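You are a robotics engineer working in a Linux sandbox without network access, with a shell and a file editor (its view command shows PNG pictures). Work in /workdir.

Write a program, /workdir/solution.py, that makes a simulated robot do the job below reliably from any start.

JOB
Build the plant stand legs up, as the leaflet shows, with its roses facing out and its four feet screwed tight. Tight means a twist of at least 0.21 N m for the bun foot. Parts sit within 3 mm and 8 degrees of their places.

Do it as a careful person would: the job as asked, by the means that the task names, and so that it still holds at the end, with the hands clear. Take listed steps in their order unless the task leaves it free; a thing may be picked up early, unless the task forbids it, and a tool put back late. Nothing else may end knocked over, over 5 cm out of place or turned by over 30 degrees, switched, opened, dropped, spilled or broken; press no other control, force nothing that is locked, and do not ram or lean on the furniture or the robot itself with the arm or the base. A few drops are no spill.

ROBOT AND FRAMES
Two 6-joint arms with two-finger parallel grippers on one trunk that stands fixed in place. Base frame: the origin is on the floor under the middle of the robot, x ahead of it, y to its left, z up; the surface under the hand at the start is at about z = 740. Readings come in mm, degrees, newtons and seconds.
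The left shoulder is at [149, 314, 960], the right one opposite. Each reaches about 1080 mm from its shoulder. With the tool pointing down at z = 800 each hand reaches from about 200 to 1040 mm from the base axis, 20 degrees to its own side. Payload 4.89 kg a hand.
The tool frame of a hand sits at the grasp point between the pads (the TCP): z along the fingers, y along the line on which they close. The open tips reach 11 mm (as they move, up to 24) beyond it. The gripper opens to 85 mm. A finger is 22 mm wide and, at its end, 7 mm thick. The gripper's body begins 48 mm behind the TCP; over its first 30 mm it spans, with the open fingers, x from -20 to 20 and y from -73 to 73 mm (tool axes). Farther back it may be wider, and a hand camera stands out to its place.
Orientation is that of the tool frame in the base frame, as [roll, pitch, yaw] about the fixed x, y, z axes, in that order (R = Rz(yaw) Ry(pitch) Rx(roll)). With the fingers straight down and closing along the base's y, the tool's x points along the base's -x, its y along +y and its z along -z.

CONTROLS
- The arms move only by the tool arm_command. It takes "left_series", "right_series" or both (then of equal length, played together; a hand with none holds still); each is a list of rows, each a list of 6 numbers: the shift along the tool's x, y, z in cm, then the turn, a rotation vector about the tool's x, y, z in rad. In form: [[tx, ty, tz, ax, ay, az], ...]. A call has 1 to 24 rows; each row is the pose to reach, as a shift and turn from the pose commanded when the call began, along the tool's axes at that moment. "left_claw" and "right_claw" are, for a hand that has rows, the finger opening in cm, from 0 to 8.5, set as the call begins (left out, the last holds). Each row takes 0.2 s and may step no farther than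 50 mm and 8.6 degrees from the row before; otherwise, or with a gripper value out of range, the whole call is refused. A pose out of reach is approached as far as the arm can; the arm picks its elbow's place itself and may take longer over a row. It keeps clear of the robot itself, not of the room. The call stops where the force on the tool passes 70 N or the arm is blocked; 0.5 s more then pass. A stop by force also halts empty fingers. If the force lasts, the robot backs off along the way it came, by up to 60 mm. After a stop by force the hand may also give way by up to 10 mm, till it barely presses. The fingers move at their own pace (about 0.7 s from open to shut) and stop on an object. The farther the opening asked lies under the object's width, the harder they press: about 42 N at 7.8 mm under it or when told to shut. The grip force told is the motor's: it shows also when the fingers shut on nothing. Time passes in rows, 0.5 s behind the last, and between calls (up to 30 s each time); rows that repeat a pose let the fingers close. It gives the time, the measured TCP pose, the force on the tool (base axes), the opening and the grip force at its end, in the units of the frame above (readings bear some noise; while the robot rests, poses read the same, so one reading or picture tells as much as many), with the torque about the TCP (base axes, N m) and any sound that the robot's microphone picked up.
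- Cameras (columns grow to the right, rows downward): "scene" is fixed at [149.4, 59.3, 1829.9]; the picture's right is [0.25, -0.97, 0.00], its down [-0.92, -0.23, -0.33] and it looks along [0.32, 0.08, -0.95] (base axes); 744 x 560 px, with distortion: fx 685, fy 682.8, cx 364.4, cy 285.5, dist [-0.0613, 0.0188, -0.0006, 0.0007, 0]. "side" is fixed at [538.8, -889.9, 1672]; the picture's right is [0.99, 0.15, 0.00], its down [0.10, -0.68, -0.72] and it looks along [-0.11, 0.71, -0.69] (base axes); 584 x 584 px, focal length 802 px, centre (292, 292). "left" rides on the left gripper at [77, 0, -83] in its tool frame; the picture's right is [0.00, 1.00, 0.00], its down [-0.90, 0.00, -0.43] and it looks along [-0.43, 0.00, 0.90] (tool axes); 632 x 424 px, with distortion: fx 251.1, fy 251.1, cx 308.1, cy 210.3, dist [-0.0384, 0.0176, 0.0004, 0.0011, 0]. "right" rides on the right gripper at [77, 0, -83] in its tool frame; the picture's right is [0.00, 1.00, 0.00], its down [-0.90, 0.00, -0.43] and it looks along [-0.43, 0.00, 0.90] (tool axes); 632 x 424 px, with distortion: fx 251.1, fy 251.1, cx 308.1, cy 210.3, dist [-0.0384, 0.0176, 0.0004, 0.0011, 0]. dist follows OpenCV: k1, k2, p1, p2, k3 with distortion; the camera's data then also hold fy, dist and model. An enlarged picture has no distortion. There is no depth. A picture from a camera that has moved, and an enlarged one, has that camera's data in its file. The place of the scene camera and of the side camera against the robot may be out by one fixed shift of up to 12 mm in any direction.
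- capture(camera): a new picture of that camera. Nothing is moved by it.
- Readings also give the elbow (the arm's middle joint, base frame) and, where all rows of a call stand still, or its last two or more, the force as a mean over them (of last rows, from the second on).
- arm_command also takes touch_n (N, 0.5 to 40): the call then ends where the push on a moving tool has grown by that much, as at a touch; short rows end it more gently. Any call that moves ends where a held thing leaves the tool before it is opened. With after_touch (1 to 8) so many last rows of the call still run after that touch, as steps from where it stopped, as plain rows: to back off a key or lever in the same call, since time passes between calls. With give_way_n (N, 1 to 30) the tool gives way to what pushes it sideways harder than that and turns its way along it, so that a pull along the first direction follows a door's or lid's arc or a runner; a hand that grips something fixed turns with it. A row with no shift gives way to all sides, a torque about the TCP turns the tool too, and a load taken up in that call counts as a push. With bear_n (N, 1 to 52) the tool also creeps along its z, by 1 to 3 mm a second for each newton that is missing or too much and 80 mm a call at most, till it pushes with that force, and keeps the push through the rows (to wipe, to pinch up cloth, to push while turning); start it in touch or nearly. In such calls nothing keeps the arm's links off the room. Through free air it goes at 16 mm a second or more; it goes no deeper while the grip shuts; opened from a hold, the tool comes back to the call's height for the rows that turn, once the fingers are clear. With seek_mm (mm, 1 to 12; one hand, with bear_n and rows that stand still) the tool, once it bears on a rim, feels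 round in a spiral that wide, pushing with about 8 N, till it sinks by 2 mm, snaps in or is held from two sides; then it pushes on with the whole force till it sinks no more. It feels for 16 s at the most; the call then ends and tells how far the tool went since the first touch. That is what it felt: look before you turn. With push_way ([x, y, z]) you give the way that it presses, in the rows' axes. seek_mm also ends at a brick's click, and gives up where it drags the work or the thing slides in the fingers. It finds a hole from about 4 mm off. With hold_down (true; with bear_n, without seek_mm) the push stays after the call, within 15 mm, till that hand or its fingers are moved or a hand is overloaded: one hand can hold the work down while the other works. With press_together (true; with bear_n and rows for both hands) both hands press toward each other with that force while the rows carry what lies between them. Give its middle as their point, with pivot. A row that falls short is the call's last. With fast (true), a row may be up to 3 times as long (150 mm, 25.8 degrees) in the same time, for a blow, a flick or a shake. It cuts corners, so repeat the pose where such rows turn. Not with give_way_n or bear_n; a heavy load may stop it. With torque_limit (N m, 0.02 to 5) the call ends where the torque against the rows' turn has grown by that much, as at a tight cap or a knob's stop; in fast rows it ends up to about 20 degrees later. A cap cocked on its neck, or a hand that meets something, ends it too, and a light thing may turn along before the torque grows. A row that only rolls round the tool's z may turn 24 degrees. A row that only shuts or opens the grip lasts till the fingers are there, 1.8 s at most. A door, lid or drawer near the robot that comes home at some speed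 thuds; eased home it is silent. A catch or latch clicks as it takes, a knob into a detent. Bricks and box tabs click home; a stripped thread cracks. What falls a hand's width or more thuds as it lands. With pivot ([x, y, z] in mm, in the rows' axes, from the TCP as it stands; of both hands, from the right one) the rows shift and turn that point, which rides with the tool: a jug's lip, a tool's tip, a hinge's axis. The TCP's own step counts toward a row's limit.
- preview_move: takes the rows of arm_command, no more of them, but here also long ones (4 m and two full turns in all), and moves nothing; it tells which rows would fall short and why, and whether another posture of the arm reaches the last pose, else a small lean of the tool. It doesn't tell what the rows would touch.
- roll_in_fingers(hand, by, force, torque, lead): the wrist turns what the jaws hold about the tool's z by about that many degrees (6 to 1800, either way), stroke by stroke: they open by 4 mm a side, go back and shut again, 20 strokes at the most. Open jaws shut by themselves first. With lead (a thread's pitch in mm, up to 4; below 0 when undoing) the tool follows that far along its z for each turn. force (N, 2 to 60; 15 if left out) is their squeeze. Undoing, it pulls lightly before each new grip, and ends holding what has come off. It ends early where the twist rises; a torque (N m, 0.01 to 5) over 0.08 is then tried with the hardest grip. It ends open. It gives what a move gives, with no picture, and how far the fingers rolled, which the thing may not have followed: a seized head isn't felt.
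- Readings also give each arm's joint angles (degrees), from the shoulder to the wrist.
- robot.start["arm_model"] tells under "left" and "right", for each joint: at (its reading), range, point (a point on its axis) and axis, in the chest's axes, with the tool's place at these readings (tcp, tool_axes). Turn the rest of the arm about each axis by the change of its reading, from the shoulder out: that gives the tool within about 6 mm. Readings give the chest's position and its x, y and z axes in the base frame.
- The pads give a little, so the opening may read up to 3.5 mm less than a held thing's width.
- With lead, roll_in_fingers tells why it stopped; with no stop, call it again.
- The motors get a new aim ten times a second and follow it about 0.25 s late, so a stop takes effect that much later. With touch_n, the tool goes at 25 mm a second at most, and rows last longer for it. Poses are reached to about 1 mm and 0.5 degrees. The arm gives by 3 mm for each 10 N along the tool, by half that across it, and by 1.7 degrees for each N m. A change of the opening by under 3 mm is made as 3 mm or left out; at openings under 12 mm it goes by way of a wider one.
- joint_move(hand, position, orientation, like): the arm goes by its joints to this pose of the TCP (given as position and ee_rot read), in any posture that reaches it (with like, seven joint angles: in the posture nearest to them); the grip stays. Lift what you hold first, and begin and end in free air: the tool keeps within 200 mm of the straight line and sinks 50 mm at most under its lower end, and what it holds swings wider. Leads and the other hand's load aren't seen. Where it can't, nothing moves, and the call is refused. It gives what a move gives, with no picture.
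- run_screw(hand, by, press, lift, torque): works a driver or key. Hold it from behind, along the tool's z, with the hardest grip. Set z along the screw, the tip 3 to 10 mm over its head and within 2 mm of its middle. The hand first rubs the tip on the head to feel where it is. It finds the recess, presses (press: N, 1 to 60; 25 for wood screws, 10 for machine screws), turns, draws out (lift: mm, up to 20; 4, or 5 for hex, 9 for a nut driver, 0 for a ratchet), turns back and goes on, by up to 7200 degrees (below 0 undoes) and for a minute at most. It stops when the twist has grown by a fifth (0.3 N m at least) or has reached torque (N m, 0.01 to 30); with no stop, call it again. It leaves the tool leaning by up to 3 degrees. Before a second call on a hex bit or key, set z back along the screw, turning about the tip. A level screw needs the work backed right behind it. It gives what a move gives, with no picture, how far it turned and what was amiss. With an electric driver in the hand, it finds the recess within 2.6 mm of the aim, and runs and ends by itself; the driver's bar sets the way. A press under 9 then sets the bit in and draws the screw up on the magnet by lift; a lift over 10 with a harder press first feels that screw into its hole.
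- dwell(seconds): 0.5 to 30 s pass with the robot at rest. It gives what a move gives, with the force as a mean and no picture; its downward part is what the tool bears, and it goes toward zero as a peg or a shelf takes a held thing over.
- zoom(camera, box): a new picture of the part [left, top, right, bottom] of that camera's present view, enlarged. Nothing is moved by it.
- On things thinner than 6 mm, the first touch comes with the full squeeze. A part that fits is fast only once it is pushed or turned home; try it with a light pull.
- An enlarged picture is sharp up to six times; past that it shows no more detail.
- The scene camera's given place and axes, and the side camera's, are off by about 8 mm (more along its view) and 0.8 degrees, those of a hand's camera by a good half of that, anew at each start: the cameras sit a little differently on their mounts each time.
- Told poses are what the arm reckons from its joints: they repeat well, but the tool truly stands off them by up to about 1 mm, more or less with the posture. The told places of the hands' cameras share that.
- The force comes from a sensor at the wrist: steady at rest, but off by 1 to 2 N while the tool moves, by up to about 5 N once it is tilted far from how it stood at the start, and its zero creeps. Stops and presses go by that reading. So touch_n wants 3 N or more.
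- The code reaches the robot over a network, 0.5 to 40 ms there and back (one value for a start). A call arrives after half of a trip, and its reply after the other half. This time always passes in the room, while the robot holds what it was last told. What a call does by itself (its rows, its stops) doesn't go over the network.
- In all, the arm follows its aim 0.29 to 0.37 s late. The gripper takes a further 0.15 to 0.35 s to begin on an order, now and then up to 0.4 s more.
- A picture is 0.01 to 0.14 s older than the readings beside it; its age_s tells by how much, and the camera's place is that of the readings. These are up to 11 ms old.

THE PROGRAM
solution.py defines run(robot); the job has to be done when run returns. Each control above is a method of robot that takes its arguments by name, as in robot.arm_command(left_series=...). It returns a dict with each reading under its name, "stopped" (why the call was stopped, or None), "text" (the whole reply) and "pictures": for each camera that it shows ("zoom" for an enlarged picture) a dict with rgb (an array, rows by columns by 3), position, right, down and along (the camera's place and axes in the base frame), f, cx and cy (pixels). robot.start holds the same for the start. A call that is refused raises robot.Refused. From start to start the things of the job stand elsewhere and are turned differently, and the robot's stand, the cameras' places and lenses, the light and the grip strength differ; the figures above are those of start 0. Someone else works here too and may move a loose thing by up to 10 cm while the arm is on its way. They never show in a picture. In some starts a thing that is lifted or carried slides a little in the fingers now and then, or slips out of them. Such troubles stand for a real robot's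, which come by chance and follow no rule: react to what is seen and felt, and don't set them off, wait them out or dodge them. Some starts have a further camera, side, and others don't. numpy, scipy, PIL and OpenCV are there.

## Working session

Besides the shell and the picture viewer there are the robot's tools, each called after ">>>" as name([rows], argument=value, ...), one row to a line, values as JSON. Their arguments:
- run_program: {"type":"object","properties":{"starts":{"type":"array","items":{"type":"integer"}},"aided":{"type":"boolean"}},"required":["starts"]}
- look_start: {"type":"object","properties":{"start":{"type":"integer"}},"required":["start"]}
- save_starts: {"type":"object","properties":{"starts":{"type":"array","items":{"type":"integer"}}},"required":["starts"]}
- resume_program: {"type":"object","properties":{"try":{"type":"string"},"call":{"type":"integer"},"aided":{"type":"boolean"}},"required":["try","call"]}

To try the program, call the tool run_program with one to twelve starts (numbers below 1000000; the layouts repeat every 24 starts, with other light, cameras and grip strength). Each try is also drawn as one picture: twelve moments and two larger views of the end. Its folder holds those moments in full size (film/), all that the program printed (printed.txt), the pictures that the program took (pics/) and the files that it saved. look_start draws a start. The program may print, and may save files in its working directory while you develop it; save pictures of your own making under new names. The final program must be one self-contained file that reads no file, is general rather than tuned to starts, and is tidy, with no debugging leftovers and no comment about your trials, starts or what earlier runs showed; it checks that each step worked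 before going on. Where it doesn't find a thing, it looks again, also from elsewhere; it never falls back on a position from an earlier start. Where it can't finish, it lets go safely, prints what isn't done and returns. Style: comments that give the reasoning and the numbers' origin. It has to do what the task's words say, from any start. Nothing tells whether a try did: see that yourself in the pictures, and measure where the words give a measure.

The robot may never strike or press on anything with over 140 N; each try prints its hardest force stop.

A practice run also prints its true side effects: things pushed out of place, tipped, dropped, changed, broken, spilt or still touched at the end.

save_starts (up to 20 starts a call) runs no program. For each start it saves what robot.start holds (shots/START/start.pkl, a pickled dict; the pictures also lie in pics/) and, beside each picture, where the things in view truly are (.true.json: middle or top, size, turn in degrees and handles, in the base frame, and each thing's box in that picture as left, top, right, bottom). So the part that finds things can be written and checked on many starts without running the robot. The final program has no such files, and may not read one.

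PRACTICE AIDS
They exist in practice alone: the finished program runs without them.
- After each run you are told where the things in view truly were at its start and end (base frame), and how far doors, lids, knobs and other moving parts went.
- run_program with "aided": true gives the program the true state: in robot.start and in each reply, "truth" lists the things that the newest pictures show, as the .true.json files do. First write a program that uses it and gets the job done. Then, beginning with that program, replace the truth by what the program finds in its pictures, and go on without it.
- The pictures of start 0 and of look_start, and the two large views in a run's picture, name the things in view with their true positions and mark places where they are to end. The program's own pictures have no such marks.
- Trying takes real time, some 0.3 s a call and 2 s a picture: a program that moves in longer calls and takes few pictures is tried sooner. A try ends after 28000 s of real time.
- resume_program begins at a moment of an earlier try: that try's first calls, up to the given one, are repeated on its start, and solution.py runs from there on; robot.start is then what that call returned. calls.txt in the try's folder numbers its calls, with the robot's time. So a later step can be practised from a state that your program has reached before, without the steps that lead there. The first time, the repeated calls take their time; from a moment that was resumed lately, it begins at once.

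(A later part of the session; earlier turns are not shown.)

```bash
cd /workdir; cat src/90_build.py
```

```text
# ---------------------------------------------------------------- putting the stand together

TIGHT = 0.3     # N m; the 0.21 asked for, and three times the torque sensor's scatter
PITCH = 1.0     # of the rods' M6 thread


class Builder(Handler):
    """Takes the parts from the bench to their seats."""

    def sight_stand(self, hand):
        """Follow small shifts of the stand, if enough of its top shows; tightening a foot turns it by up to 3 degrees."""
        site = self.site
        view, others = self.look(hand), site.screens(site.stand)
        for mm, degrees, reach in ((2, 0.7, 4), (5, 3, 14)):
            T, support = fit([view], STAND, site.stand.pose, lying_freedom(mm, degrees), reach, others)
            if support > 0.6 and len(Edges(view, STAND, T, 1.2, others).points) > 60:
                site.move_stand(T)
                return

    def sight_built(self, hand, part, fresh=False):
        """Measure where a part sits on the stand, and if it is fresh there, which way round; gives whether it was found."""
        site, kind = self.site, part.kind
        view, others = self.look(hand, part.pose, part.shape.bounds), site.screens(part)
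        freedom, reach = spreads([1, 1, 4 if fresh else 0.2], [0.1, 0.1, 4]), 10 if fresh else 3
        # A block is free to spin on its rod.
        for spin in range(0, 90, 10) if kind is BLOCKS else [0]:
            T, support = fit([view], part.shape, part.pose @ turn("z", spin), freedom, reach, others)
            if support > kind.least + 0.2 * (spin > 0):
                break
        else:
            return False
        part.pose = right_way_round(view, kind, T, others) if fresh or spin else T
        part.place = inverse(site.stand.pose) @ part.pose
        # One picture tells the height to about 3 mm.
        off, turned = apart(part.seat, part.place)
        if off > 7 or turned > 8:
            part.seat = None
            raise Trouble(f"a {kind.name} doesn't sit as it should")
        return True

    def sight_tips(self, hand, rods):
        """The stand's pose as the tips of these rods show it."""
        site = self.site
        views, others = [], site.screens(site.stand)
        for rod in rods:
            T = site.stand.pose @ shift(*rod[:2], ROD_TIP)
            if self.rig.lens(hand).shows(T[:3, 3], 12):
                views.append(self.look(hand, T, box(-3, 3, -3, 3, -14, 0)))
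        freedom = spreads([2, 2, 0.1], [0.02, 0.02, 0.5 * (len(views) > 1)])
        T, support = fit(views, TIPS, site.stand.pose, freedom, 4, others) if views else (None, 0.0)
        if support < 0.5:
            raise Trouble("the stand is no longer where it was")
        return T

    def blocks_at(self, seat):
        """The two blocks that take an apron at this seat."""
        ends = apply(seat, [[-ROD_PITCH, 0, 0], [ROD_PITCH, 0, 0]])
        return [min(self.site.of(BLOCKS), key=lambda b: norm(b.seat[:3, 3] - end)) for end in ends]

    def sight_seat(self, hand, kind, seat):
        """The pose that a part takes at a seat, measured on the very rods or slots that it goes onto."""
        if kind is not APRONS:
            # A rail's far rod is behind the fingers; the two other rods tell where it must be.
            return self.sight_tips(hand, [T[:3, 3] for T in (at_corners(0) if kind is RAILS else [seat])]) @ seat
        blocks = self.blocks_at(seat)
        if not all([self.sight_built(hand, block) for block in blocks]):
            raise Trouble("a corner block is no longer where it was")
        # The tongues reach into the slots from 16 to 12 mm off the rods.
        ends = [apply(block.pose, slot) for block, slot in zip(blocks, ([14, 0, 0], [0, 14, 0]))]
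        T = self.site.stand.pose @ seat
        twist = heading(ends[1] - ends[0]) - heading(T[:3, 0])
        return shift(*np.mean(ends, 0)[:2], T[2, 3]) @ turn("z", twist) @ shift(*-T[:3, 3]) @ T

    def check_hold(self, hand, found):
        """A part that has slid is better set down and gripped anew, the more so if it is long."""
        load = self.site.loads[hand]
        limit = (4.0 if load.part.kind in LONG else 10.0) * (1 + load.part.times_gripped // 4)
        if not found or max(load.slip()) > limit:
            raise BadHold(f"the {load.part.kind.name} has slid in the fingers")

    def take_aim(self, hand, seat, spin, high):
        """Measure the held part and its seat from the same place, so that the camera's errors cancel."""
        site, load = self.site, self.site.loads[hand]
        self.check_hold(hand, True)
        hover = load.tool_for(raised(site.stand.pose @ seat @ spin, high))
        # From right above, the part hides what it goes onto; stand a little to one side, toward the middle if possible.
        aside = sorted((hover @ shift(y=y) for y in (-40, 40)), key=lambda T: norm(T[:2, 3] - site.stand.pose[:2, 3]))
        room, skin = self._room(hand, NO_ARM), self._skin(hand, None)
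        self.travel(hand, next((T for T in aside if room.gap_along([T], skin) > 0), hover), below=high)
        self.check_hold(hand, self.sight_held(hand, closely=True))
        self.sight_stand(hand)
        return self.sight_seat(hand, load.part.kind, seat) @ spin

    def release_height(self, hand, pose, high):
        """How far above its seat a part has to be let go, as it now sits in the fingers, for the hand to stay clear."""
        load = self.site.loads[hand]
        room, tool = self._room(hand, NO_ARM), load.tool_for(pose)
        # A rail is let go just short of where the two notches can catch, so that it is free to find its way.
        for early in {BLOCKS: np.arange(0, 22, 3.5), APRONS: np.arange(0, 22, 3.5), RAILS: [RAIL_HEIGHT + 1.5]}.get(load.part.kind, [0]):
            way = [raised(tool, h) for h in np.linspace(early, high, 9)]
            gap = min(room.gap_along(way, hand_skin(opening)) for opening in (load.hold.width, load.hold.opening))
            if gap > (1.5 if 0 < early < 12 else -1.5):
                return early
        raise BadHold(f"the {load.part.kind.name} sits too badly in the fingers")

    def start_on(self, hand, pose, mouth, feel):
        """Bring a part down past the rods' tips or the slots' rims; gives whether it went in."""
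        rig, load = self.rig, self.site.loads[hand]
        tool, kind = load.tool_for(pose), load.part.kind
        self.move(hand, raised(tool, rig.pose(hand)[2, 3] - tool[2, 3]))
        if kind is APRONS and rig.glide(hand, raised(tool, mouth + 35), 20.0):
            return False
        offset = self.line_up(hand, raised(tool, mouth + 5))
        if offset is None:
            return False
        free_torque = rig.torque(hand) if kind in LONG else None
        rig.glide(hand, raised(tool, mouth - (10.5 if kind is RAILS else 8)) @ offset, 1.5, touch_n=5)
        if feel and kind not in LONG and rig.pose(hand)[2, 3] - tool[2, 3] > mouth - 4:
            rig.bear_down(hand, 12, np.zeros((2, 3)), seek_mm=3)
        if rig.pose(hand)[2, 3] - tool[2, 3] > mouth - 4:
            return False
        # A long part that catches at one end tips in the fingers, which takes 0.2 N m, before the force tells.
        return kind not in LONG or abs((rig.torque(hand) - free_torque) @ tool[:3, 1]) < 0.13

    def lower(self, hand, pose, early):
        """Let a part that has been started slide down till it is seated, or `early` short of that."""
        rig, load = self.rig, self.site.loads[hand]

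        def left():
            return (rig.pose(hand) @ load.seated)[2, 3] - pose[2, 3] - early

        for nudge in ring_marks(0, 0, 3, 1.0, 1, 7)[[0, 3, 6, 2, 5, 1, 4, 0], :3]:
            stopped = left() > 6 and rig.glide(hand, raised(rig.aim[hand], 4 - left()), 5.0, touch_n=14)
            if not stopped:
                rig.glide(hand, raised(rig.aim[hand], -left() - 2 * (early == 0)), 1.5, touch_n=6)
            if left() > 3 and load.part.kind is not APRONS:
                self.sight_held(hand)
            if left() < 3:
                return
            # A tip or an edge has caught inside; ease off and come down a little to one side.
            self.move(hand, shift(*nudge) @ rig.aim[hand])
        raise BadHold(f"the {load.part.kind.name} sticks above its seat")

    def feel_top(self, hand, point, over, forces=()):
        """How far a part's top is above the point where it belongs, felt with shut fingers that start `over` it.

        While it stands proud, they rub it down with these forces in turn.
        """
        rig, tool = self.rig, self.rig.aim[hand]
        lowest_tip = [np.clip(-200 * tool[2, 0], -11, 11), 0, tip_reach(0)]
        tool = shift(*point - apply(tool, lowest_tip)) @ tool
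        self.move(hand, raised(rig.aim[hand], tool[2, 3] + over - rig.aim[hand][2, 3]), 12.0)
        self.move(hand, raised(tool, over))
        rig.grip(hand, 0)
        rig.glide(hand, raised(tool, -4), 1.5, touch_n=4)
        for force in forces:
            if rig.pose(hand)[2, 3] - tool[2, 3] < 2.5:
                break
            # The circle is wider than the play on the rods, the joints' sticking and the arm's give together.
            rig.bear_down(hand, force, np.vstack([ring_marks(0, 0, 0, 3.5, 1, 10)[:, :3]] * 2 + [np.zeros((2, 3))]))
        proud = rig.pose(hand)[2, 3] - tool[2, 3]
        self.move(hand, raised(tool, over), 12.0)
        return proud

    def press_home(self, hand, pose, load, early):
        """Press an apron or a rail onto its seat; gives whether it is down."""
        kind = load.part.kind
        # The rods leave room over an apron only where it was held; the upper rail is pressed on the crossing.
        along = apply(inverse(load.seated), [0, 0, tip_reach(0)])[0]
        point = apply(pose, [0.0 if pose[2, 2] < 0 else along, 0, 0])
        point[2] = apply(pose, kind.shape.hull)[:, 2].max()
        return self.feel_top(hand, point, early + 8, (6, 10, 16)) < 2.5

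    def roll(self, hand, pose, way):
        """Turn a foot on (way 1) or off (-1) till it stops or comes free; gives the reason for the stop."""
        rig = self.rig
        # The thread takes four turns, and a call makes about three.
        for _ in range(4):
            stopped = rig.call("roll_in_fingers", hand=hand, by=1800 * way, force=20, lead=PITCH * way,
                               torque=TIGHT if way > 0 else 3 * TIGHT)["stopped"]
            rig.aim[hand] = rig.pose(hand)
            if stopped:
                return stopped
            # The strokes drift off the foot's axis.
            self.move(hand, shift(*pose[:2, 3] - rig.aim[hand][:2, 3]) @ rig.aim[hand])
        return ""

    def screw(self, hand, pose):
        """Screw on a foot that has been started on its rod; if it doesn't end tight and down on the rail, take it off again."""
        rig, load = self.rig, self.site.loads[hand]
        rig.glide(hand, raised(rig.aim[hand], -4), 1.0, touch_n=4)
        del self.site.loads[hand]
        tight, tool = "torque asked" in self.roll(hand, pose, 1), rig.aim[hand]
        proud = self.feel_top(hand, pose[:3, 3] + FOOT_HEIGHT * UP, 20)
        if not tight or proud > 2:
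            rig.grip(hand, load.hold.opening)
            self.move(hand, shift(*load.tool_for(raised(pose, proud))[:3, 3] - tool[:3, 3]) @ tool, 5.0)
            self.roll(hand, pose, -1)
            self.site.loads[hand] = load
            raise BadHold("a bun foot doesn't screw down")

    def put_on(self, grip, seat):
        """Thread the held part onto its rods, or into its slots, and make sure that it is down on its seat."""
        rig, site, hand = self.rig, self.site, grip.hand
        load, part = site.loads[hand], site.loads[hand].part
        kind, spin, down = part.kind, inverse(site.stand.pose @ seat) @ grip.pose, True
        high = ROD_TIP + SIGHT - seat_height(kind, seat)
        mouth = BLOCK_HEIGHT if kind is APRONS else high - SIGHT
        for attempt in range(3):
            pose = self.take_aim(hand, seat, spin, high)
            early = self.release_height(hand, site.stand.pose @ seat @ spin, high)
            if self.start_on(hand, pose, mouth, attempt > 0):
                break
            self.move(hand, raised(rig.aim[hand], pose[2, 3] + high - (rig.pose(hand) @ load.seated)[2, 3]), 18.0)
        else:
            raise BadHold(f"the {kind.name} doesn't go on")
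        if kind is FEET:
            self.screw(hand, pose)
        else:
            self.lower(hand, pose, early)
            self.let_go(hand)
            # The rods keep the hand off blocks and legs, which have nothing to catch on.
            down = kind not in LONG or self.press_home(hand, pose, load, early)
        part.seat = part.place = seat
        site.move_stand(site.stand.pose)
        self.move(hand, raised(rig.aim[hand], max(load.tool_for(pose)[2, 3] + high - 30 - rig.aim[hand][2, 3], 20)), 18.0)
        self.sight_stand(hand)
        if kind is not FEET:
            self.sight_built(hand, part, fresh=True)
        if not down:
            part.seat = None
            raise Trouble(f"the {kind.name} isn't down on its seat")

    def lift_clear(self):
        """Raise each busy hand, with what it holds, over what is near it."""
        rig, site = self.rig, self.site
        for hand in HANDS:
            if hand in site.loads and rig.grip(hand, 0) < site.loads[hand].hold.least:
                site.things.remove(site.loads.pop(hand).part)
            if not self.parked[hand]:
                lowest = apply(rig.pose(hand), self._skin(hand, None))[:, 2].min()
                near = norm(rig.pose(hand)[:2, 3] - site.stand.pose[:2, 3]) < 170
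                rise = site.bench[2, 3] + (ROD_TIP + 25 if near else 30) - lowest
                if rise > 0:
                    rig.glide(hand, raised(rig.pose(hand), rise), 12.0)

    def recover(self, trouble):
        """Get the hands clear and empty; unless only a hold was bad, look over the bench anew."""
        self.lift_clear()
        if not (isinstance(trouble, BadHold) and self.site.loads):
            self.survey(True)
        for hand in list(self.site.loads):
            self.put_back(hand)

    def advance(self, kind, seats):
        """Make one move toward filling one of these seats."""
        site = self.site
        if not site.loose(kind):
            site.refuted.clear()
            raise Trouble(f"a {kind.name} is not to be found")
        busy = next((hand for hand in HANDS if not self.parked[hand]), None)
        plan = Planner(self.rig, site).next_move(site.loose(kind), seats, busy)
        if not plan:
            raise Trouble(f"no hand can get at a {kind.name}")
        part, pick, put, seat = plan
        if self.pick(part, pick):
            if seat is None:
                self.set_down(put)
            else:
                self.put_on(put, seat)

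    def steps_left(self):
        """The leaflet's steps that aren't finished: the kind of part, its free seats, and how many are to go on."""
        for kind, seats, count in STEPS:
            taken = [part.seat for part in self.site.built_in() if part.kind is kind]
            done = sum(any(T is seat for seat in seats) for T in taken)
            if done < count:
                # The second rail goes across the first.
                yield kind, [seat for seat in seats if not any(T[:3, 0] @ seat[:3, 0] > 0.9 for T in taken)], count - done

    def build(self):
        """Work through the steps; give up when many moves and troubles in a row bring nothing."""
        most, effort, trouble = 0, 0, None
        for kind, seats, _ in iter(lambda: next(self.steps_left(), None), None):
            built = len(self.site.built_in())
            most, effort = max(most, built), 0 if built > most else effort + (1 if trouble is None else 3)
            if effort > 40:
                return
            try:
                if trouble:
                    self.recover(trouble)
                    trouble = None
                else:
                    self.advance(kind, seats)
            except Trouble as new_trouble:
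                print(new_trouble)
                trouble = new_trouble

    def stand_down(self):
        """Leave both hands empty and away from the work."""
        self.lift_clear()
        for step, hands in ((self.put_back, list(self.site.loads)), (self.park, HANDS)):
            for hand in hands:
                try:
                    step(hand)
                except Trouble as trouble:
                    print(trouble)


def run(robot):
    builder = Builder(robot)
    try:
        builder.calibrate()
        builder.survey(False)
        builder.build()
    except Trouble as trouble:
        print(trouble)
    builder.stand_down()
    left = [f"{count} x {kind.name}" for kind, _, count in builder.steps_left()]
    print("Not done; still to go on: " + ", ".join(left) if left else "The stand is built and its feet are tight.")
```

```bash
cd /workdir; cat src/65_survey.py
```

```text
# ---------------------------------------------------------------- finding things in a picture

class Kind:
    """A kind of thing: its shape and paint, how many there are, and the ways in which it can rest.

    A rest is (tilts, period): turns that give about the same outline, and after how many degrees
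    about the vertical that outline repeats (0 for a round one). The first rest is the usual one.
    `least` is the share of its lines that a picture has to show for the thing to count as found.
    """

    def __init__(self, name, shape, paint, count, rests, least=0.5):
        self.name, self.shape, self.paint, self.count, self.least = name, shape, paint, count, least
        self.skin = shape.skin(6)
        self.rests = [([self.resting(T) for T in tilts], period) for tilts, period in rests]

    def resting(self, tilt):
        """The pose, tilted so, that puts the middle over the origin and the lowest point at its height."""
        x, y, _ = apply(tilt, self.shape.middle * [0, 0, 1])
        return shift(-x, -y, -apply(tilt, self.shape.hull)[:, 2].min()) @ tilt


class Thing:
    def __init__(self, kind, pose, support=1.0):
        self.kind, self.shape, self.pose, self.support = kind, kind.shape, pose, support
        # Once the thing is built in: where it belongs and where it was seen, in the stand's frame.
        self.seat = self.place = None
        self.times_gripped = 0

    @property
    def middle(self):
        return apply(self.pose, self.shape.middle)

    def solid(self, margin):
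        return EASEL if self.kind is SHEET else self.shape, self.pose, margin


def spun(tilts, *angles):
    return [turn("z", a) @ T for T in tilts for a in angles]


LEVEL, FLIPPED = np.eye(4), turn("x", 180)
RAIL_FLIP = shift(z=RAIL_HEIGHT) @ FLIPPED
TOP = Kind("top", STAND, "top", 1, [([LEVEL], 90)])
PEGS = Kind("peg board", PEG_BOARD, "wood", 1, [([LEVEL], 90)], 0.3)
RACKS = Kind("rack", RACK, "wood", 1, [([LEVEL], 180)], 0.25)
SHEET = Kind("leaflet", LEAFLET, "white", 1, [([turn("z", -90) @ turn("x", LEAFLET_SLOPE)], 360)])
BLOCKS = Kind("corner block", BLOCK, "white", 4,
              [([LEVEL], 90), (spun([turn("x", 90), turn("x", -90)], 0, 180), 180)], 0.6)
APRONS = Kind("apron", APRON, "white", 4, [([LEVEL], 180), ([turn("x", -90), turn("x", 90)], 180)])
# A leg lies on its beads, its narrow end 3 degrees down.
LEGS = Kind("leg", LEG, "white", 4, [([LEVEL], 0), (spun([turn("y", 92.5)], 0, 180), 180), ([FLIPPED], 0)], 0.48)
RAILS = Kind("cross rail", RAIL, "green", 2, [([LEVEL], 180), (spun([turn("x", 90)], 0, 180), 180)])
FEET = Kind("bun foot", FOOT, "white", 4, [([LEVEL], 0), ([FLIPPED], 0), ([turn("y", 90)], 360)], 0.66)
PARTS, LONG = (BLOCKS, APRONS, LEGS, RAILS, FEET), (APRONS, RAILS)


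class TopView:
    """A picture laid out flat on the bench and sorted by paint: +1 is that paint, -1 is not, 0 is not known."""

    CELL, ORIGIN = 1.5, np.array([-30.0, -KIT_WIDTH])

    def __init__(self, view, bench):
        self.view, self.bench = view, bench
        cells = grid(np.arange(-30, BENCH_DEPTH + 30, self.CELL), np.arange(-KIT_WIDTH, 30, self.CELL))
        points = apply(bench, cells)
        self.seen = view.clear(points) & (BENCH.distance(cells - [0, 0, 15]) < -3)
        if view.camera in HANDS:
            # Far off, a hand's camera sees the bench too coarsely and too flat.
            self.seen &= view.pixel(points) < 2.3
        tone = tones(view.colours(points))
        shade, warmth, green = np.moveaxis(tone - self._top_tone(tone), -1, 0)
        # Measured against the bench: white paint is 0.1 to 0.2 warmer, the top's pine 0.40, the holders' wood 0.54.
        wood, painted = ramp(warmth, 0.32, 0.45), ramp(green, 0.07, 0.13)
        bright = ramp(shade + 1.5 * np.clip(warmth, 0, 0.2), 0.15, 0.45)
        # A white face in the shade is no brighter than the bench, but tinted otherwise.
        shaded = 0.55 * ramp(np.hypot(warmth, 2 * green), 0.04, 0.09)
        paints = {"white": np.maximum(bright * (1 - painted), shaded) * (1 - wood), "green": painted * (1 - wood),
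                  "wood": wood, "top": bright * (1 - painted) * ramp(-warmth, -0.56, -0.48)}
        self.paints = {name: np.float32((2 * share - 1) * self.seen) for name, share in paints.items()}
        self.paints["wood"][paints["white"] > 0.5] = 0
        # Shadows darken the bench but hardly tint it.
        self.strange = self.seen & ((shade > 0.3) | (shade < -0.9) | (np.hypot(warmth / 2, green) > 0.1))

    def _top_tone(self, tone):
        """The tone that the bare bench has round each cell, followed from its shaded parts into the lamp's light."""
        coarse, seen = tone[::4, ::4], self.seen[::4, ::4]
        if not seen.any():
            return tone
        local = usual = np.median(coarse[seen & (coarse[..., 0] <= np.percentile(coarse[seen][:, 0], 30))], 0)
        for darker, brighter in [(-1, 0.3)] + [(-0.35, 0.2)] * 6:
            off = coarse - local
            bare = seen & (norm(off[..., 1:]) < 0.07) & (off[..., 0] > darker) & (off[..., 0] < brighter)
            layers = np.float32(np.dstack([coarse, bare]) * bare[..., None])
            sums = cv2.GaussianBlur(layers, (0, 0), 4) + 0.03 * cv2.GaussianBlur(layers, (0, 0), 15)
            local = (sums[..., :3] + 1e-5 * usual) / (sums[..., 3:] + 1e-5)
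        return cv2.resize(local, tone.shape[1::-1])

    def cell(self, points):
        """Row and column at which points show."""
        eye, points = apply(inverse(self.bench), self.view.eye), apply(inverse(self.bench), points)
        flat = eye[:2] + (points[..., :2] - eye[:2]) * eye[2] / np.maximum(eye[2] - points[..., 2:], 20)
        return (flat - self.ORIGIN) / self.CELL

    def frame(self, cell):
        """A frame on the bench at a row and column."""
        return self.bench @ shift(*(self.ORIGIN + self.CELL * np.array(cell)))

    def draw(self, mask, shape, T, corner=(0, 0)):
        for piece in shape.pieces:
            outline = np.rint(16 * (self.cell(apply(T, piece)) - corner)[:, ::-1]).astype(np.int32)
            cv2.fillConvexPoly(mask, cv2.convexHull(outline), 1, shift=4)
        return mask

    def blank(self, thing):
        """What a known thing covers says nothing about others."""
        mask = self.draw(np.zeros(self.seen.shape, np.uint8), thing.shape, thing.pose)
        mask = cv2.dilate(mask, np.ones((3, 3), np.uint8)) > 0
        for name, paint in self.paints.items():
            # White parts stand on the wooden holders.
            if thing.kind.paint != "wood" or name == "wood":
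                paint[mask] = 0
        self.strange &= cv2.dilate(np.uint8(mask), np.ones((7, 7), np.uint8)) == 0

    def patches(self, paint, least):
        """Bounds (rows, columns) of the patches of a paint that cover at least that area."""
        mask = cv2.morphologyEx(np.uint8(self.paints[paint] > 0.2), cv2.MORPH_OPEN, np.ones((3, 3), np.uint8))
        # Aprons cut the rack into pieces.
        bridge = 33 if paint == "wood" else 3
        stats = cv2.connectedComponentsWithStats(cv2.dilate(mask, np.ones((bridge, bridge), np.uint8)))[2][1:]
        return [np.array([[y, x], [y + h, x + w]]) for x, y, w, h, area in stats if area * self.CELL ** 2 >= least]

    def match(self, kind, tilt, yaws, bounds):
        """The pose at which a thing's outline best covers its paint within bounds, and a merit up to 1."""
        middle, best = bounds.mean(0), (-1.0, None)
        for yaw in yaws:
            T = self.frame(middle) @ turn("z", yaw) @ tilt
            cells = self.cell(apply(T, kind.shape.hull))
            corner = np.floor(cells.min(0)) - 3
            inside = self.draw(np.zeros(np.int32(cells.max(0) - corner) + 5, np.uint8), kind.shape, T, corner)
            rim = cv2.dilate(inside, np.ones((5, 5), np.uint8)) - inside
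            # The outline may slide till its middle is at the bounds' edge; a rim of other colours counts for it.
            size = np.array(inside.shape)
            low, high = bounds[0] - size // 2, bounds[1] + size // 2 + 1
            window = cv2.getRectSubPix(self.paints[kind.paint], tuple((high - low)[::-1].tolist()),
                                       tuple(((low + high - 1) / 2)[::-1].tolist()))
            template = np.float32(0.7 * inside / inside.sum() - 0.3 * rim / rim.sum())
            _, merit, _, at = cv2.minMaxLoc(cv2.matchTemplate(window, template, cv2.TM_CCORR))
            if merit > best[0]:
                best = merit, self.frame(middle + low + at[::-1] - corner) @ turn("z", yaw)
        return best


def yaws_for(kind, period):
    """Yaws so close that the ends of the thing are never more than 3 mm off."""
    return np.linspace(0, period, int(np.radians(period) * kind.shape.radius / 6) + 1, endpoint=False)


def lying_freedom(mm, degrees):
    """A thing on a level surface can shift along it and turn about the vertical."""
    return spreads([mm, mm, 0.2], [0.1, 0.1, degrees])


def find_things(top, kinds, known, wanted, tumbled=False, refuted=()):
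    """Explain the picture's patches, the likeliest first; adds to `known` and gives what it found.

    `wanted` maps each kind to how many are missing. With `tumbled`, rests other than the usual count too.
    `refuted` are things that a closer look has not borne out.
    """
    found, tried, proposals = [], [], {}
    while True:
        offers = []
        for kind in (k for k in kinds if wanted[k] > sum(t.kind is k for t in found)):
            size = np.sort(np.ptp(kind.shape.bounds, axis=0))
            for bounds in top.patches(kind.paint, 0.3 * size[0] * size[1]):
                if norm(np.ptp(bounds, axis=0)) * top.CELL < 0.45 * size[1 + (size[2] > 100)]:
                    continue
                for n, (tilts, period) in enumerate(kind.rests if tumbled else kind.rests[:1 + (kind is LEGS)]):
                    key = (kind, n, bounds.tobytes())
                    if key not in proposals:
                        proposals[key] = top.match(kind, tilts[0], yaws_for(kind, period), bounds)
                    if proposals[key][0] > 0.25 and key not in tried:
                        offers.append((proposals[key][0], key, tilts, proposals[key][1]))
        if not offers:
            return found
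        _, key, tilts, frame = max(offers, key=lambda offer: offer[0])
        # Several kinds may cover the same spot about equally well; their edges decide.
        rivals = [o for o in offers if norm(o[3][:2, 3] - frame[:2, 3]) < 40 and o[0] > proposals[key][0] - 0.15]
        tried += [o[1] for o in rivals]
        thing = max((confirm(top.view, key[0], frame, tilts, known) for _, key, tilts, frame in rivals), key=lambda t: t.support)
        least = thing.kind.least + 0.25 * any(t.kind is thing.kind and norm(t.middle - thing.middle) < 12 for t in refuted)
        if thing.support > least and not any(overlap(thing, other) for other in known):
            found.append(thing)
            known.append(thing)
            top.blank(thing)
            tried = [k for k in tried if k not in [o[1] for o in rivals] or k[0] is thing.kind]


def overlap(a, b):
    shape, T, _ = b.solid(0.0)
    return shape.distance(apply(inverse(T) @ a.pose, a.shape.middle + 0.5 * (a.shape.hull - a.shape.middle))).min() < -3.5


def confirm(view, kind, frame, tilts, known):
    """The best edge fit of a thing whose outline shows at this frame on the bench."""
    for base in known:
        if base.kind in (TOP, PEGS, RACKS) and kind in PARTS:
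            # What would cut into a board stands on it, and so is nearer to the camera than it seemed.
            board, skin = base.shape.boxes[0], apply(inverse(base.pose) @ frame @ tilts[0], kind.skin)
            if np.any(np.all((skin[:, :2] > board[0, :2] + 4) & (skin[:, :2] < board[1, :2] - 4), 1) & (skin[:, 2] < board[1, 2])):
                ray = view.eye - frame[:3, 3]
                frame = shift(*ray * board[1, 2] / ray[2]) @ frame
                break
    others = screens(known, frame[:3, 3])
    return max((examine(view, kind, frame @ tilt, lying_freedom(4, 6), 5, others) for tilt in tilts), key=lambda t: t.support)


def examine(view, kind, T, freedom, reach, others):
    """Fit a loose thing to its edges, and again if it then proves to be turned the other way round."""
    T, support = fit([view], kind.shape, T, freedom, reach, others)
    turned = right_way_round(view, kind, T, others)
    if apart(T, turned)[1] > 1:
        T, support = fit([view], kind.shape, turned, freedom, 2.5, others)
    return Thing(kind, T, support)


def refit_held(views, shape, T, others, mm, degrees, reach):
    """Fit a part that sits between the pads, where it can only slide and turn; gives the proof and the pose."""
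    pads = views[0].tool @ PADS
    T = fit(views, shape, T, spreads([mm, 0.6, mm], [0.4, degrees, 0.4]), reach, others, pads)[0]
    return Edges(views[0], shape, T, 1.2, others).proof(pads, [0, 2, 4]), T


def find_held(view, shape, T, others, drops, tips):
    """Look for a part in the fingers at pose T, and where it would be after these drops and tips."""
    def merit(proof, U):
        # The best of fifty starts gains a little by chance alone, and one camera tells depth poorly.
        return proof - 0.04 - 0.004 * min(sum(apart(inverse(T) @ pads, inverse(U) @ pads)), 25)

    pads = view.tool @ PADS
    proof, _ = refit_held([view], shape, T, others, 1.0, 1.0, 2.5)
    if proof > 0.9:
        return proof, T
    starts = [shift(z=-drop) @ pads @ turn("y", tip) @ inverse(pads) @ T for drop in drops for tip in tips]
    moved = max((refit_held([view], shape, U, others, 2.0, 4.0, 3.5) for U in starts), key=lambda found: merit(*found))
    return moved if merit(*moved) > proof else (proof, T)


def screens(things, point, *without):
    """The solids that may hide what stands at a point."""
    return [t.solid(0.5) for t in things if t not in without and norm(t.middle - point) < t.shape.radius + 300]


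def right_way_round(view, kind, T, others):
    """A part's outline hardly tells where its slots, its rose or its notch are; look at those alone."""
    if kind is BLOCKS and T[2, 2] > 0.7:
        poses = [T @ turn("z", a) for a in (0, 90, 180, 270)]
        return poses[np.argmax([Edges(view, SLOT_RIMS, U, 1.2, others).support() + 0.12 * (U is poses[0]) for U in poses])]
    if kind is APRONS:
        poses = [T, T @ turn("z", 180)]
        return poses[np.argmax([rose_sign(view, U, others) for U in poses])]
    if kind is RAILS and abs(T[2, 2]) > 0.7:
        upright = T if T[2, 2] > 0 else T @ RAIL_FLIP
        notched = shows_notch(view, upright, others)
        return T if notched is None else upright if notched else upright @ RAIL_FLIP
    return T


def rose_sign(view, T, others):
    """Above 0 where the rose's place shows pink, below 0 where it is in plain sight and doesn't."""
    points = apply(T, np.array(list(itertools.product(range(-6, 7, 2), (-7, -8, -9), range(14, 26, 2)))))
    seen = view.clear(points) & in_sight(view.eye, points, [(APRON_BODY, T, 0.0), *others])
    if seen.sum() < 12:
        return 0.0
    # The rose is 0.25 less green than the white paint round it.
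    paint = np.median(tones(view.colours(apply(T, grid(np.arange(-48, 49, 4.0), np.array([-3.0, 3.0]), APRON_HEIGHT))))[..., 2])
    pink = paint - np.percentile(tones(view.colours(points[None, seen]))[0, :, 2], 15)
    return (pink - 0.08) * seen.mean()


def shows_notch(view, T, others):
    """Whether a rail's upper face has steps across it near its middle; None where that is hidden."""
    x = np.arange(-45, 45.1, 0.5)
    points = apply(T, grid(x, np.arange(-4, 5.0), RAIL_HEIGHT))
    middle = (np.abs(x) > 6) & (np.abs(x) < 15)
    seen = view.clear(points[:, 4]) & in_sight(view.eye, points[:, 4], others)
    if not seen[middle].all():
        return None
    shade = tones(view.colours(points))[..., 0].mean(1)
    steps = np.abs(np.roll(shade, 2) - np.roll(shade, -2))
    return steps[middle].max() > 0.04 + 2 * np.median(steps[seen])


def find_top(view, bench):
    """The stand's top; a camera that isn't calibrated yet shows it a little too high, low or tilted."""
    top = TopView(view, bench)
    area = np.int32((np.array([[80, -KIT_WIDTH + 100], [BACK_ROW - 40, -100]]) - top.ORIGIN) / top.CELL)
    T = top.match(TOP, LEVEL, yaws_for(TOP, 90), area)[1]
    for reach in (8, 3):
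        T, support = fit([view], STAND, T, spreads([8, 8, 10], [0.8, 0.8, 4]), reach)
    ray = view.eye - T[:3, 3]
    return Thing(TOP, shift(*T[:3, 3] + ray * (bench[2, 3] - T[2, 3]) / ray[2]) @ turn("z", heading(T[:3, 0])), support)


def find_leaflet(top):
    """The sheet's lower edge: bench in front, white behind it, over the sheet's width."""
    strip = Kind("strip", Shape(hidden=[box(0, 12, -210, 210, 0, 0.1)]), "white", 1, [])
    bounds = np.int32((np.array([[BACK_ROW - 40, -800], [BACK_ROW + 90, -210]]) - top.ORIGIN) / top.CELL)
    _, frame = top.match(strip, LEVEL, np.arange(-10, 11), bounds)
    T = frame @ turn("z", -90) @ turn("x", LEAFLET_SLOPE)
    # Wipe out the printed lines, which would pass for the sheet's edges.
    plain = copy.copy(top.view)
    plain.rgb = cv2.morphologyEx(plain.rgb, cv2.MORPH_CLOSE, np.ones((9, 9), np.uint8))
    for reach in (14, 5):
        T, support = fit([plain], LEAFLET, T, lying_freedom(10, 1.5), reach)
    return Thing(SHEET, T, support)


def find_clutter(top):
    """Boxes round whatever else stands on the bench."""
    mask = cv2.morphologyEx(np.uint8(top.strange), cv2.MORPH_OPEN, np.ones((7, 7), np.uint8))
    boxes = []
    for x, y, w, h, area in cv2.connectedComponentsWithStats(mask)[2][1:]:
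        (u0, v0), (u1, v1) = top.ORIGIN + top.CELL * np.array([[y, x], [y + h, x + w]])
        # One view doesn't tell heights: large things in the back row count as leaflets, the rest as jars.
        if area * top.CELL ** 2 > 300:
            boxes.append(box(u0, u1, v0, v1, 0, 265 if u1 > BACK_ROW + 60 and area * top.CELL ** 2 > 4000 else 65))
    return [(Shape(hidden=[b]), top.bench, 3.0) for b in boxes]
```

```bash
cd /workdir; cat src/70_site.py src/80_crew.py
```

```text
# ---------------------------------------------------------------- what is known of the work place

class Load:
    """A part in a hand: its pose in the tool's frame, the hold it was taken with, and the pose it rested in."""

    def __init__(self, part, hold, seated):
        self.part, self.hold, self.origin = part, hold, part.pose
        self.seated = self.taken = seated

    def tool_for(self, pose):
        return pose @ inverse(self.seated)

    def slip(self):
        """How far the part has slid and tipped since it was gripped."""
        return apart(inverse(self.taken) @ PADS, inverse(self.seated) @ PADS)


class Site:
    """The bench and the things on it, as last seen."""

    def __init__(self, bench):
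        self.bench, self.things = bench, []
        self.clutter = [(UNKNOWN, bench, 10.0)]
        # Until the scene camera is calibrated, its shift and turn can put the walls this far off.
        self.doubt = 30.0
        # The cells of the bench that the pictures of the last survey showed.
        self.seen = None
        # The Load that each hand carries.
        self.loads = {}
        # Things that were not there when a hand came for them.
        self.refuted = []

    @property
    def stand(self):
        return self.of(TOP)[0]

    def of(self, kind):
        return [t for t in self.things if t.kind is kind]

    def loose(self, *kinds):
        return [t for t in self.things if t.kind in kinds and t.seat is None and t not in self.carried()]

    def carried(self):
        return [load.part for load in self.loads.values()]

    def built_in(self):
        return [t for t in self.things if t.seat is not None]

    def missing(self):
        return {kind: kind.count - len(self.of(kind)) for kind in (PEGS, RACKS) + PARTS}

    def solids(self, *without):
        """Everything that the arms keep clear of, each with a margin for how well its place is known."""
        solids = [(BENCH, self.bench, 1.0), (WALLS, self.bench, 1.0 + self.doubt), (BEYOND, self.bench, 5.0), (TRUNK, LEVEL, 10.0)]
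        for thing in self.things:
            if thing not in without and thing not in self.carried():
                solids.append(thing.solid(1.5 if thing.kind is TOP or thing.seat is not None else 2.5))
        return solids + self.clutter

    def neighbours(self, part):
        return tuple(sorted((t for t in self.loose(*PARTS) if t is not part), key=lambda t: norm(t.middle - part.middle)))

    def on_stand(self, point):
        return np.abs(apply(inverse(self.stand.pose), point)[:2]).max() < 100

    def screens(self, thing):
        return screens(self.things, thing.middle, thing)

    def move_stand(self, T):
        self.stand.pose = T
        for part in self.built_in():
            part.pose = T @ part.place

    def stands_still(self, view, thing):
        """Whether a view shows a thing where it was last seen; None where it shows too little of it."""
        others = self.screens(thing)
        points = apply(thing.pose, thing.shape.hull)
        if view.pixel(thing.middle) > 1.5 or np.mean(view.clear(points) & in_sight(view.eye, points, others)) < 0.6:
            return None
        return fit([view], thing.shape, thing.pose, spreads([2, 2, 1], [0.3, 0.3, 2]), 3, others)[1] > 0.8 * thing.kind.least

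    def take_in(self, view, tumbled):
        """Forget the things that have left their places, and find the missing ones; gives the view laid flat."""
        top = TopView(view, self.bench)
        if not self.of(SHEET):
            self.things.append(find_leaflet(top))
        for thing in self.loose(PEGS, RACKS, *PARTS):
            if self.stands_still(view, thing) is False:
                self.things.remove(thing)
        for thing in self.things:
            if thing not in self.carried():
                top.blank(thing)
        find_things(top, (PEGS, RACKS), self.things, self.missing())
        find_things(top, PARTS, self.things, self.missing(), tumbled, self.refuted)
        return top

    def free_spots(self, part):
        """Frames on the bare bench with the room round them, the roomiest near the stand first."""
        cells = grid(np.arange(40, BENCH_DEPTH - 40, 15.0), np.arange(-KIT_WIDTH + 40, -40, 15.0)).reshape(-1, 3)
        index = np.int32((cells[:, :2] - TopView.ORIGIN) / TopView.CELL)
        cells = cells[self.seen[index[:, 0], index[:, 1]]]
        points = apply(self.bench, cells) + [0, 0, 4]
        room = np.minimum.reduce([cells[:, 0]] + [shape.distance(apply(inverse(T), points))
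                                                  for shape, T, _ in self.solids(part) if shape is not BENCH])
        merit = np.minimum(room, part.shape.radius + 55) - 0.06 * norm(points - self.stand.pose[:3, 3])
        spots = []
        for k in np.argsort(-merit):
            if room[k] > 32 and all(norm(points[k, :2] - T[:2, 3]) > 50 for T in spots):
                spots.append(self.bench @ shift(*cells[k]))
        return spots

    def has_room(self, part, T):
        """Whether a part at this pose is well on the bench and clear of everything else."""
        points = apply(T, part.kind.skin)
        return apply(inverse(self.bench), points)[:, 0].min() > 15 and all(
            shape.distance(apply(inverse(U), points)).min() > 14 for shape, U, _ in self.solids(part) if shape is not BENCH)


# ---------------------------------------------------------------- getting about and looking

def other_hand(hand):
    return HANDS[hand == "left"]


class Crew:
    """Moves the two arms round the site and keeps the picture of it up to date."""

    def __init__(self, robot):
        self.rig = Rig(robot)
        self.site = Site(find_bench(self.rig.lenses["scene"]))
        eye, arms = self.rig.lenses["scene"].eye, self.rig.arms
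        self.rests = {hand: rest_poses(arms[hand], arms[other_hand(hand)], self.site.bench, eye) for hand in HANDS}
        self.parked = {hand: False for hand in HANDS}

    def _room(self, hand, other_arm):
        return Room(self.rig.arms[hand], self.site.solids(), other_arm)

    def _skin(self, hand, opening):
        skin = hand_skin(round(max(opening or 0, self.rig.opening(hand)) / 4) * 4)
        if hand in self.site.loads:
            # Leave room for the part to slide down in the fingers on the way.
            load = self.site.loads[hand]
            points = apply(load.seated, load.part.kind.skin)
            skin = np.vstack([skin, points, points - 15 * self.rig.pose(hand)[2, :3]])
        return skin

    def look(self, camera, T=None, bounds=None, border=8.0):
        """A new picture: the whole view, or enlarged round a box at pose T."""
        for hand, load in self.site.loads.items():
            load.part.pose = self.rig.pose(hand) @ load.seated
        return self.rig.look(camera, None if T is None else apply(T, corners(bounds + [[-border], [border]])))

    def park(self, hand, keep_off=NO_ARM):
        """Take an arm to its best resting pose that is clear of these balls."""
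        room, skin = self._room(hand, self.rig.balls(other_hand(hand))), self._skin(hand, None)
        arm = self.rig.arms[hand]
        free = ((T, q) for T, q in self.rests[hand]
                if ball_gap(arm.place(q)[1][:, 6:], keep_off)[0] > 40 and room.gaps(q[None], skin).min() >= 12)
        free = list(itertools.islice(free, 12))
        for thorough, (T, q) in itertools.chain(((False, rest) for rest in free), ((True, rest) for rest in free[:2])):
            way = room.route(self.rig.joints(hand), q, skin, thorough)
            if way:
                if apart(T, self.rig.pose(hand))[0] > 5:
                    self.rig.follow(hand, way, T)
                self.parked[hand] = True
                return
        raise Trouble(f"the {hand} arm finds no way to a resting pose")

    def travel(self, hand, goal, opening=None, below=0.0):
        """Take a hand to a pose; the other arm makes way, also for a descent by `below` from there."""
        other, arm, skin = other_hand(hand), self.rig.arms[hand], self._skin(hand, opening)
        if not self.parked[other]:
            self.park(other)
        q, lowest = arm.solve(goal), arm.solve(raised(goal, -below))
        way = q is not None and self._room(hand, NO_ARM).route(self.rig.joints(hand), q, skin)
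        if not way:
            raise Trouble(f"the {hand} arm finds no way")
        marks = way + [lowest] * (lowest is not None)
        swept = arm.place(np.vstack([np.linspace(a, b, 7) for a, b in zip(marks, marks[1:])]))[1][:, 6:].reshape(-1, 4)
        if ball_gap(self.rig.balls(other)[None], swept)[0] < 30:
            self.park(other, swept)
        self.parked[hand] = False
        self.rig.follow(hand, way, goal, opening)

    def viewpoints(self, hand, point, distances, leans):
        """Tool poses, free and in reach, from which the hand's camera looks at a point."""
        room, skin = self._room(hand, NO_ARM), hand_skin(85)
        poses = []
        for distance, lean, side in itertools.product(distances, leans, range(0, 360, 30)):
            T = hand_pose((0, 0, 0), side, lean)
            T = shift(*point - apply(T @ self.rig.seats[hand], [0, 0, distance])) @ T
            q = room.arm.solve(T)
            if q is not None and abs(q[5]) < 130 and room.gaps(q[None], skin).min() > 15:
                poses.append(T)
        return poses

    def _views_of_stand(self, hand):
        """Up to four pictures of the stand from sides as different as the arm can manage."""
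        middle = self.site.stand.pose[:3, 3] + [0, 0, 60]
        poses = self.viewpoints(hand, middle, (330,), (-15, 0, 20))
        if len(poses) < 6:
            poses += self.viewpoints(hand, middle, (330, 420, 520), (10, 30))
        chosen = sorted(poses, key=lambda T: apart(T, self.rig.pose(hand))[1])[:1]
        while len(chosen) < min(4, len(poses)):
            chosen.append(max(poses, key=lambda T: min(apart(T, U)[1] + apart(T, U)[0] / 20 for U in chosen)))
        views = []
        for T in sorted(chosen, key=lambda T: self.rig.arms[hand].solve(T)[5]):
            self.travel(hand, T, 85)
            views.append(self.look(hand, self.site.stand.pose, STAND.bounds, 35))
        return views

    def calibrate(self):
        """Find the top, and with it how the three cameras truly sit."""
        rig, site = self.rig, self.site
        for hand in HANDS[::-1]:
            self.park(hand)
        whole = rig.look("scene")
        site.bench = find_bench(whole)
        site.clutter = [(UNKNOWN, site.bench, 10.0)]
        site.things = [find_top(whole, site.bench)]
        if site.stand.support < TOP.least:
            raise Trouble("the stand's top is not to be seen")
        views = [self.look("scene", site.stand.pose, STAND.bounds, 20)]
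        views += [view for hand in HANDS for view in self._views_of_stand(hand)]
        height = TABLE_HEIGHT
        # The second round starts from the first one's mounts, and so takes in views that were fitted amiss.
        for reaches, least in (((32, 10, 4), 0.7), ((6,), 0.55)):
            seen = {}
            for view in views:
                T, view.slack = site.stand.pose, np.eye(4)
                for reach in reaches:
                    T, support = fit([view], STAND, T, spreads([15, 15, 8 if view is views[0] else 4], [0.5, 0.5, 1.5]), reach)
                if support > least:
                    seen[view] = T
            by_hand = [T for view, T in seen.items() if view.camera in HANDS]
            if len(by_hand) < 2:
                raise Trouble("the hands' cameras don't find the stand's top")
            # Start from one common pose of the top; what a view disagrees by goes over into its camera's mount.
            things = [[STAND, shift(*np.mean(by_hand, 0)[:2, 3], height) @ turn("z", heading(by_hand[0][:3, 0]))]]
            for view, T in seen.items():
                view.slack = inverse(view.pose) @ things[0][1] @ inverse(T) @ view.pose
            doubts = {view.camera: spreads([4 if view.camera in HANDS else 12] * 3, [0.6] * 3) for view in seen}
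            height = adjust_mounts(list(seen), things, rig.mounts, doubts, height)
            site.stand.pose = things[0][1]
        bench = raised(find_bench(whole), height - TABLE_HEIGHT)
        site.bench = fit([whole], BENCH, bench, lying_freedom(3, 0.3), 4, frame=bench @ shift(300, -400))[0]
        site.doubt = 0.0

    def find_stand_again(self, view):
        """Follow the stand if it has been moved."""
        site = self.site
        before = site.stand.pose
        for start in (lambda: before, lambda: find_top(view, site.bench).pose):
            T = start()
            yaw = heading(before[:3, 0])
            site.move_stand(shift(*T[:2, 3], before[2, 3]) @ turn("z", yaw + wrap(heading(T[:3, 0]) - yaw, 90)))
            T, support = fit([view], STAND, site.stand.pose, lying_freedom(5, 3), 8, site.screens(site.stand))
            if support > TOP.least:
                site.move_stand(T)
                return
        site.move_stand(before)

    def survey(self, tumbled):
        """Look over the bench from above, and with the hands' cameras where something is still missing."""
        site = self.site
        for hand in HANDS:
            self.park(hand)
        view = self.rig.mosaic(np.vstack([kit_area(site.bench), kit_area(site.bench, z=100)]))
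        self.find_stand_again(view)
        top = site.take_in(view, tumbled)
        site.seen, site.clutter = top.seen, find_clutter(top)
        if any(site.missing()[kind] for kind in PARTS):
            self.search()

    def search(self):
        """Look for missing parts with the hands' cameras, first where the scene camera doesn't see."""
        site, clutter = self.site, self.site.clutter
        cells = grid(np.array([130.0, 300.0, 470.0]), np.arange(-880.0, 0, 190)).reshape(-1, 3)
        unseen = cv2.blur(np.float32(~site.seen), (130, 130))[tuple(np.int32((cells[:, :2] - TopView.ORIGIN) / TopView.CELL).T)]
        points = apply(site.bench, cells[np.argsort(-np.round(unseen, 1), kind="stable")])
        # A missing part may stand anywhere, so keep over the height of a leg.
        site.clutter = clutter + [(Shape(hidden=[box(0, BENCH_DEPTH, -KIT_WIDTH, 0, 0, LEG_HEIGHT + 10)]), site.bench, 5.0)]
        try:
            for point in [site.stand.pose[:3, 3], *points]:
                if not any(site.missing()[kind] for kind in PARTS):
                    break
                options = [(hand, T) for hand in HANDS for T in self.viewpoints(hand, point, (340, 430), (-15, 5, 25))]
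                if options:
                    hand, T = min(options, key=lambda o: norm((o[1] @ self.rig.seats[o[0]])[:2, 3] - point[:2])
                                  + 60 * self.parked[o[0]] + 0.3 * apart(o[1], self.rig.pose(o[0]))[1])
                    self.travel(hand, T)
                    site.seen |= site.take_in(self.look(hand), True).seen
        finally:
            site.clutter = clutter
```

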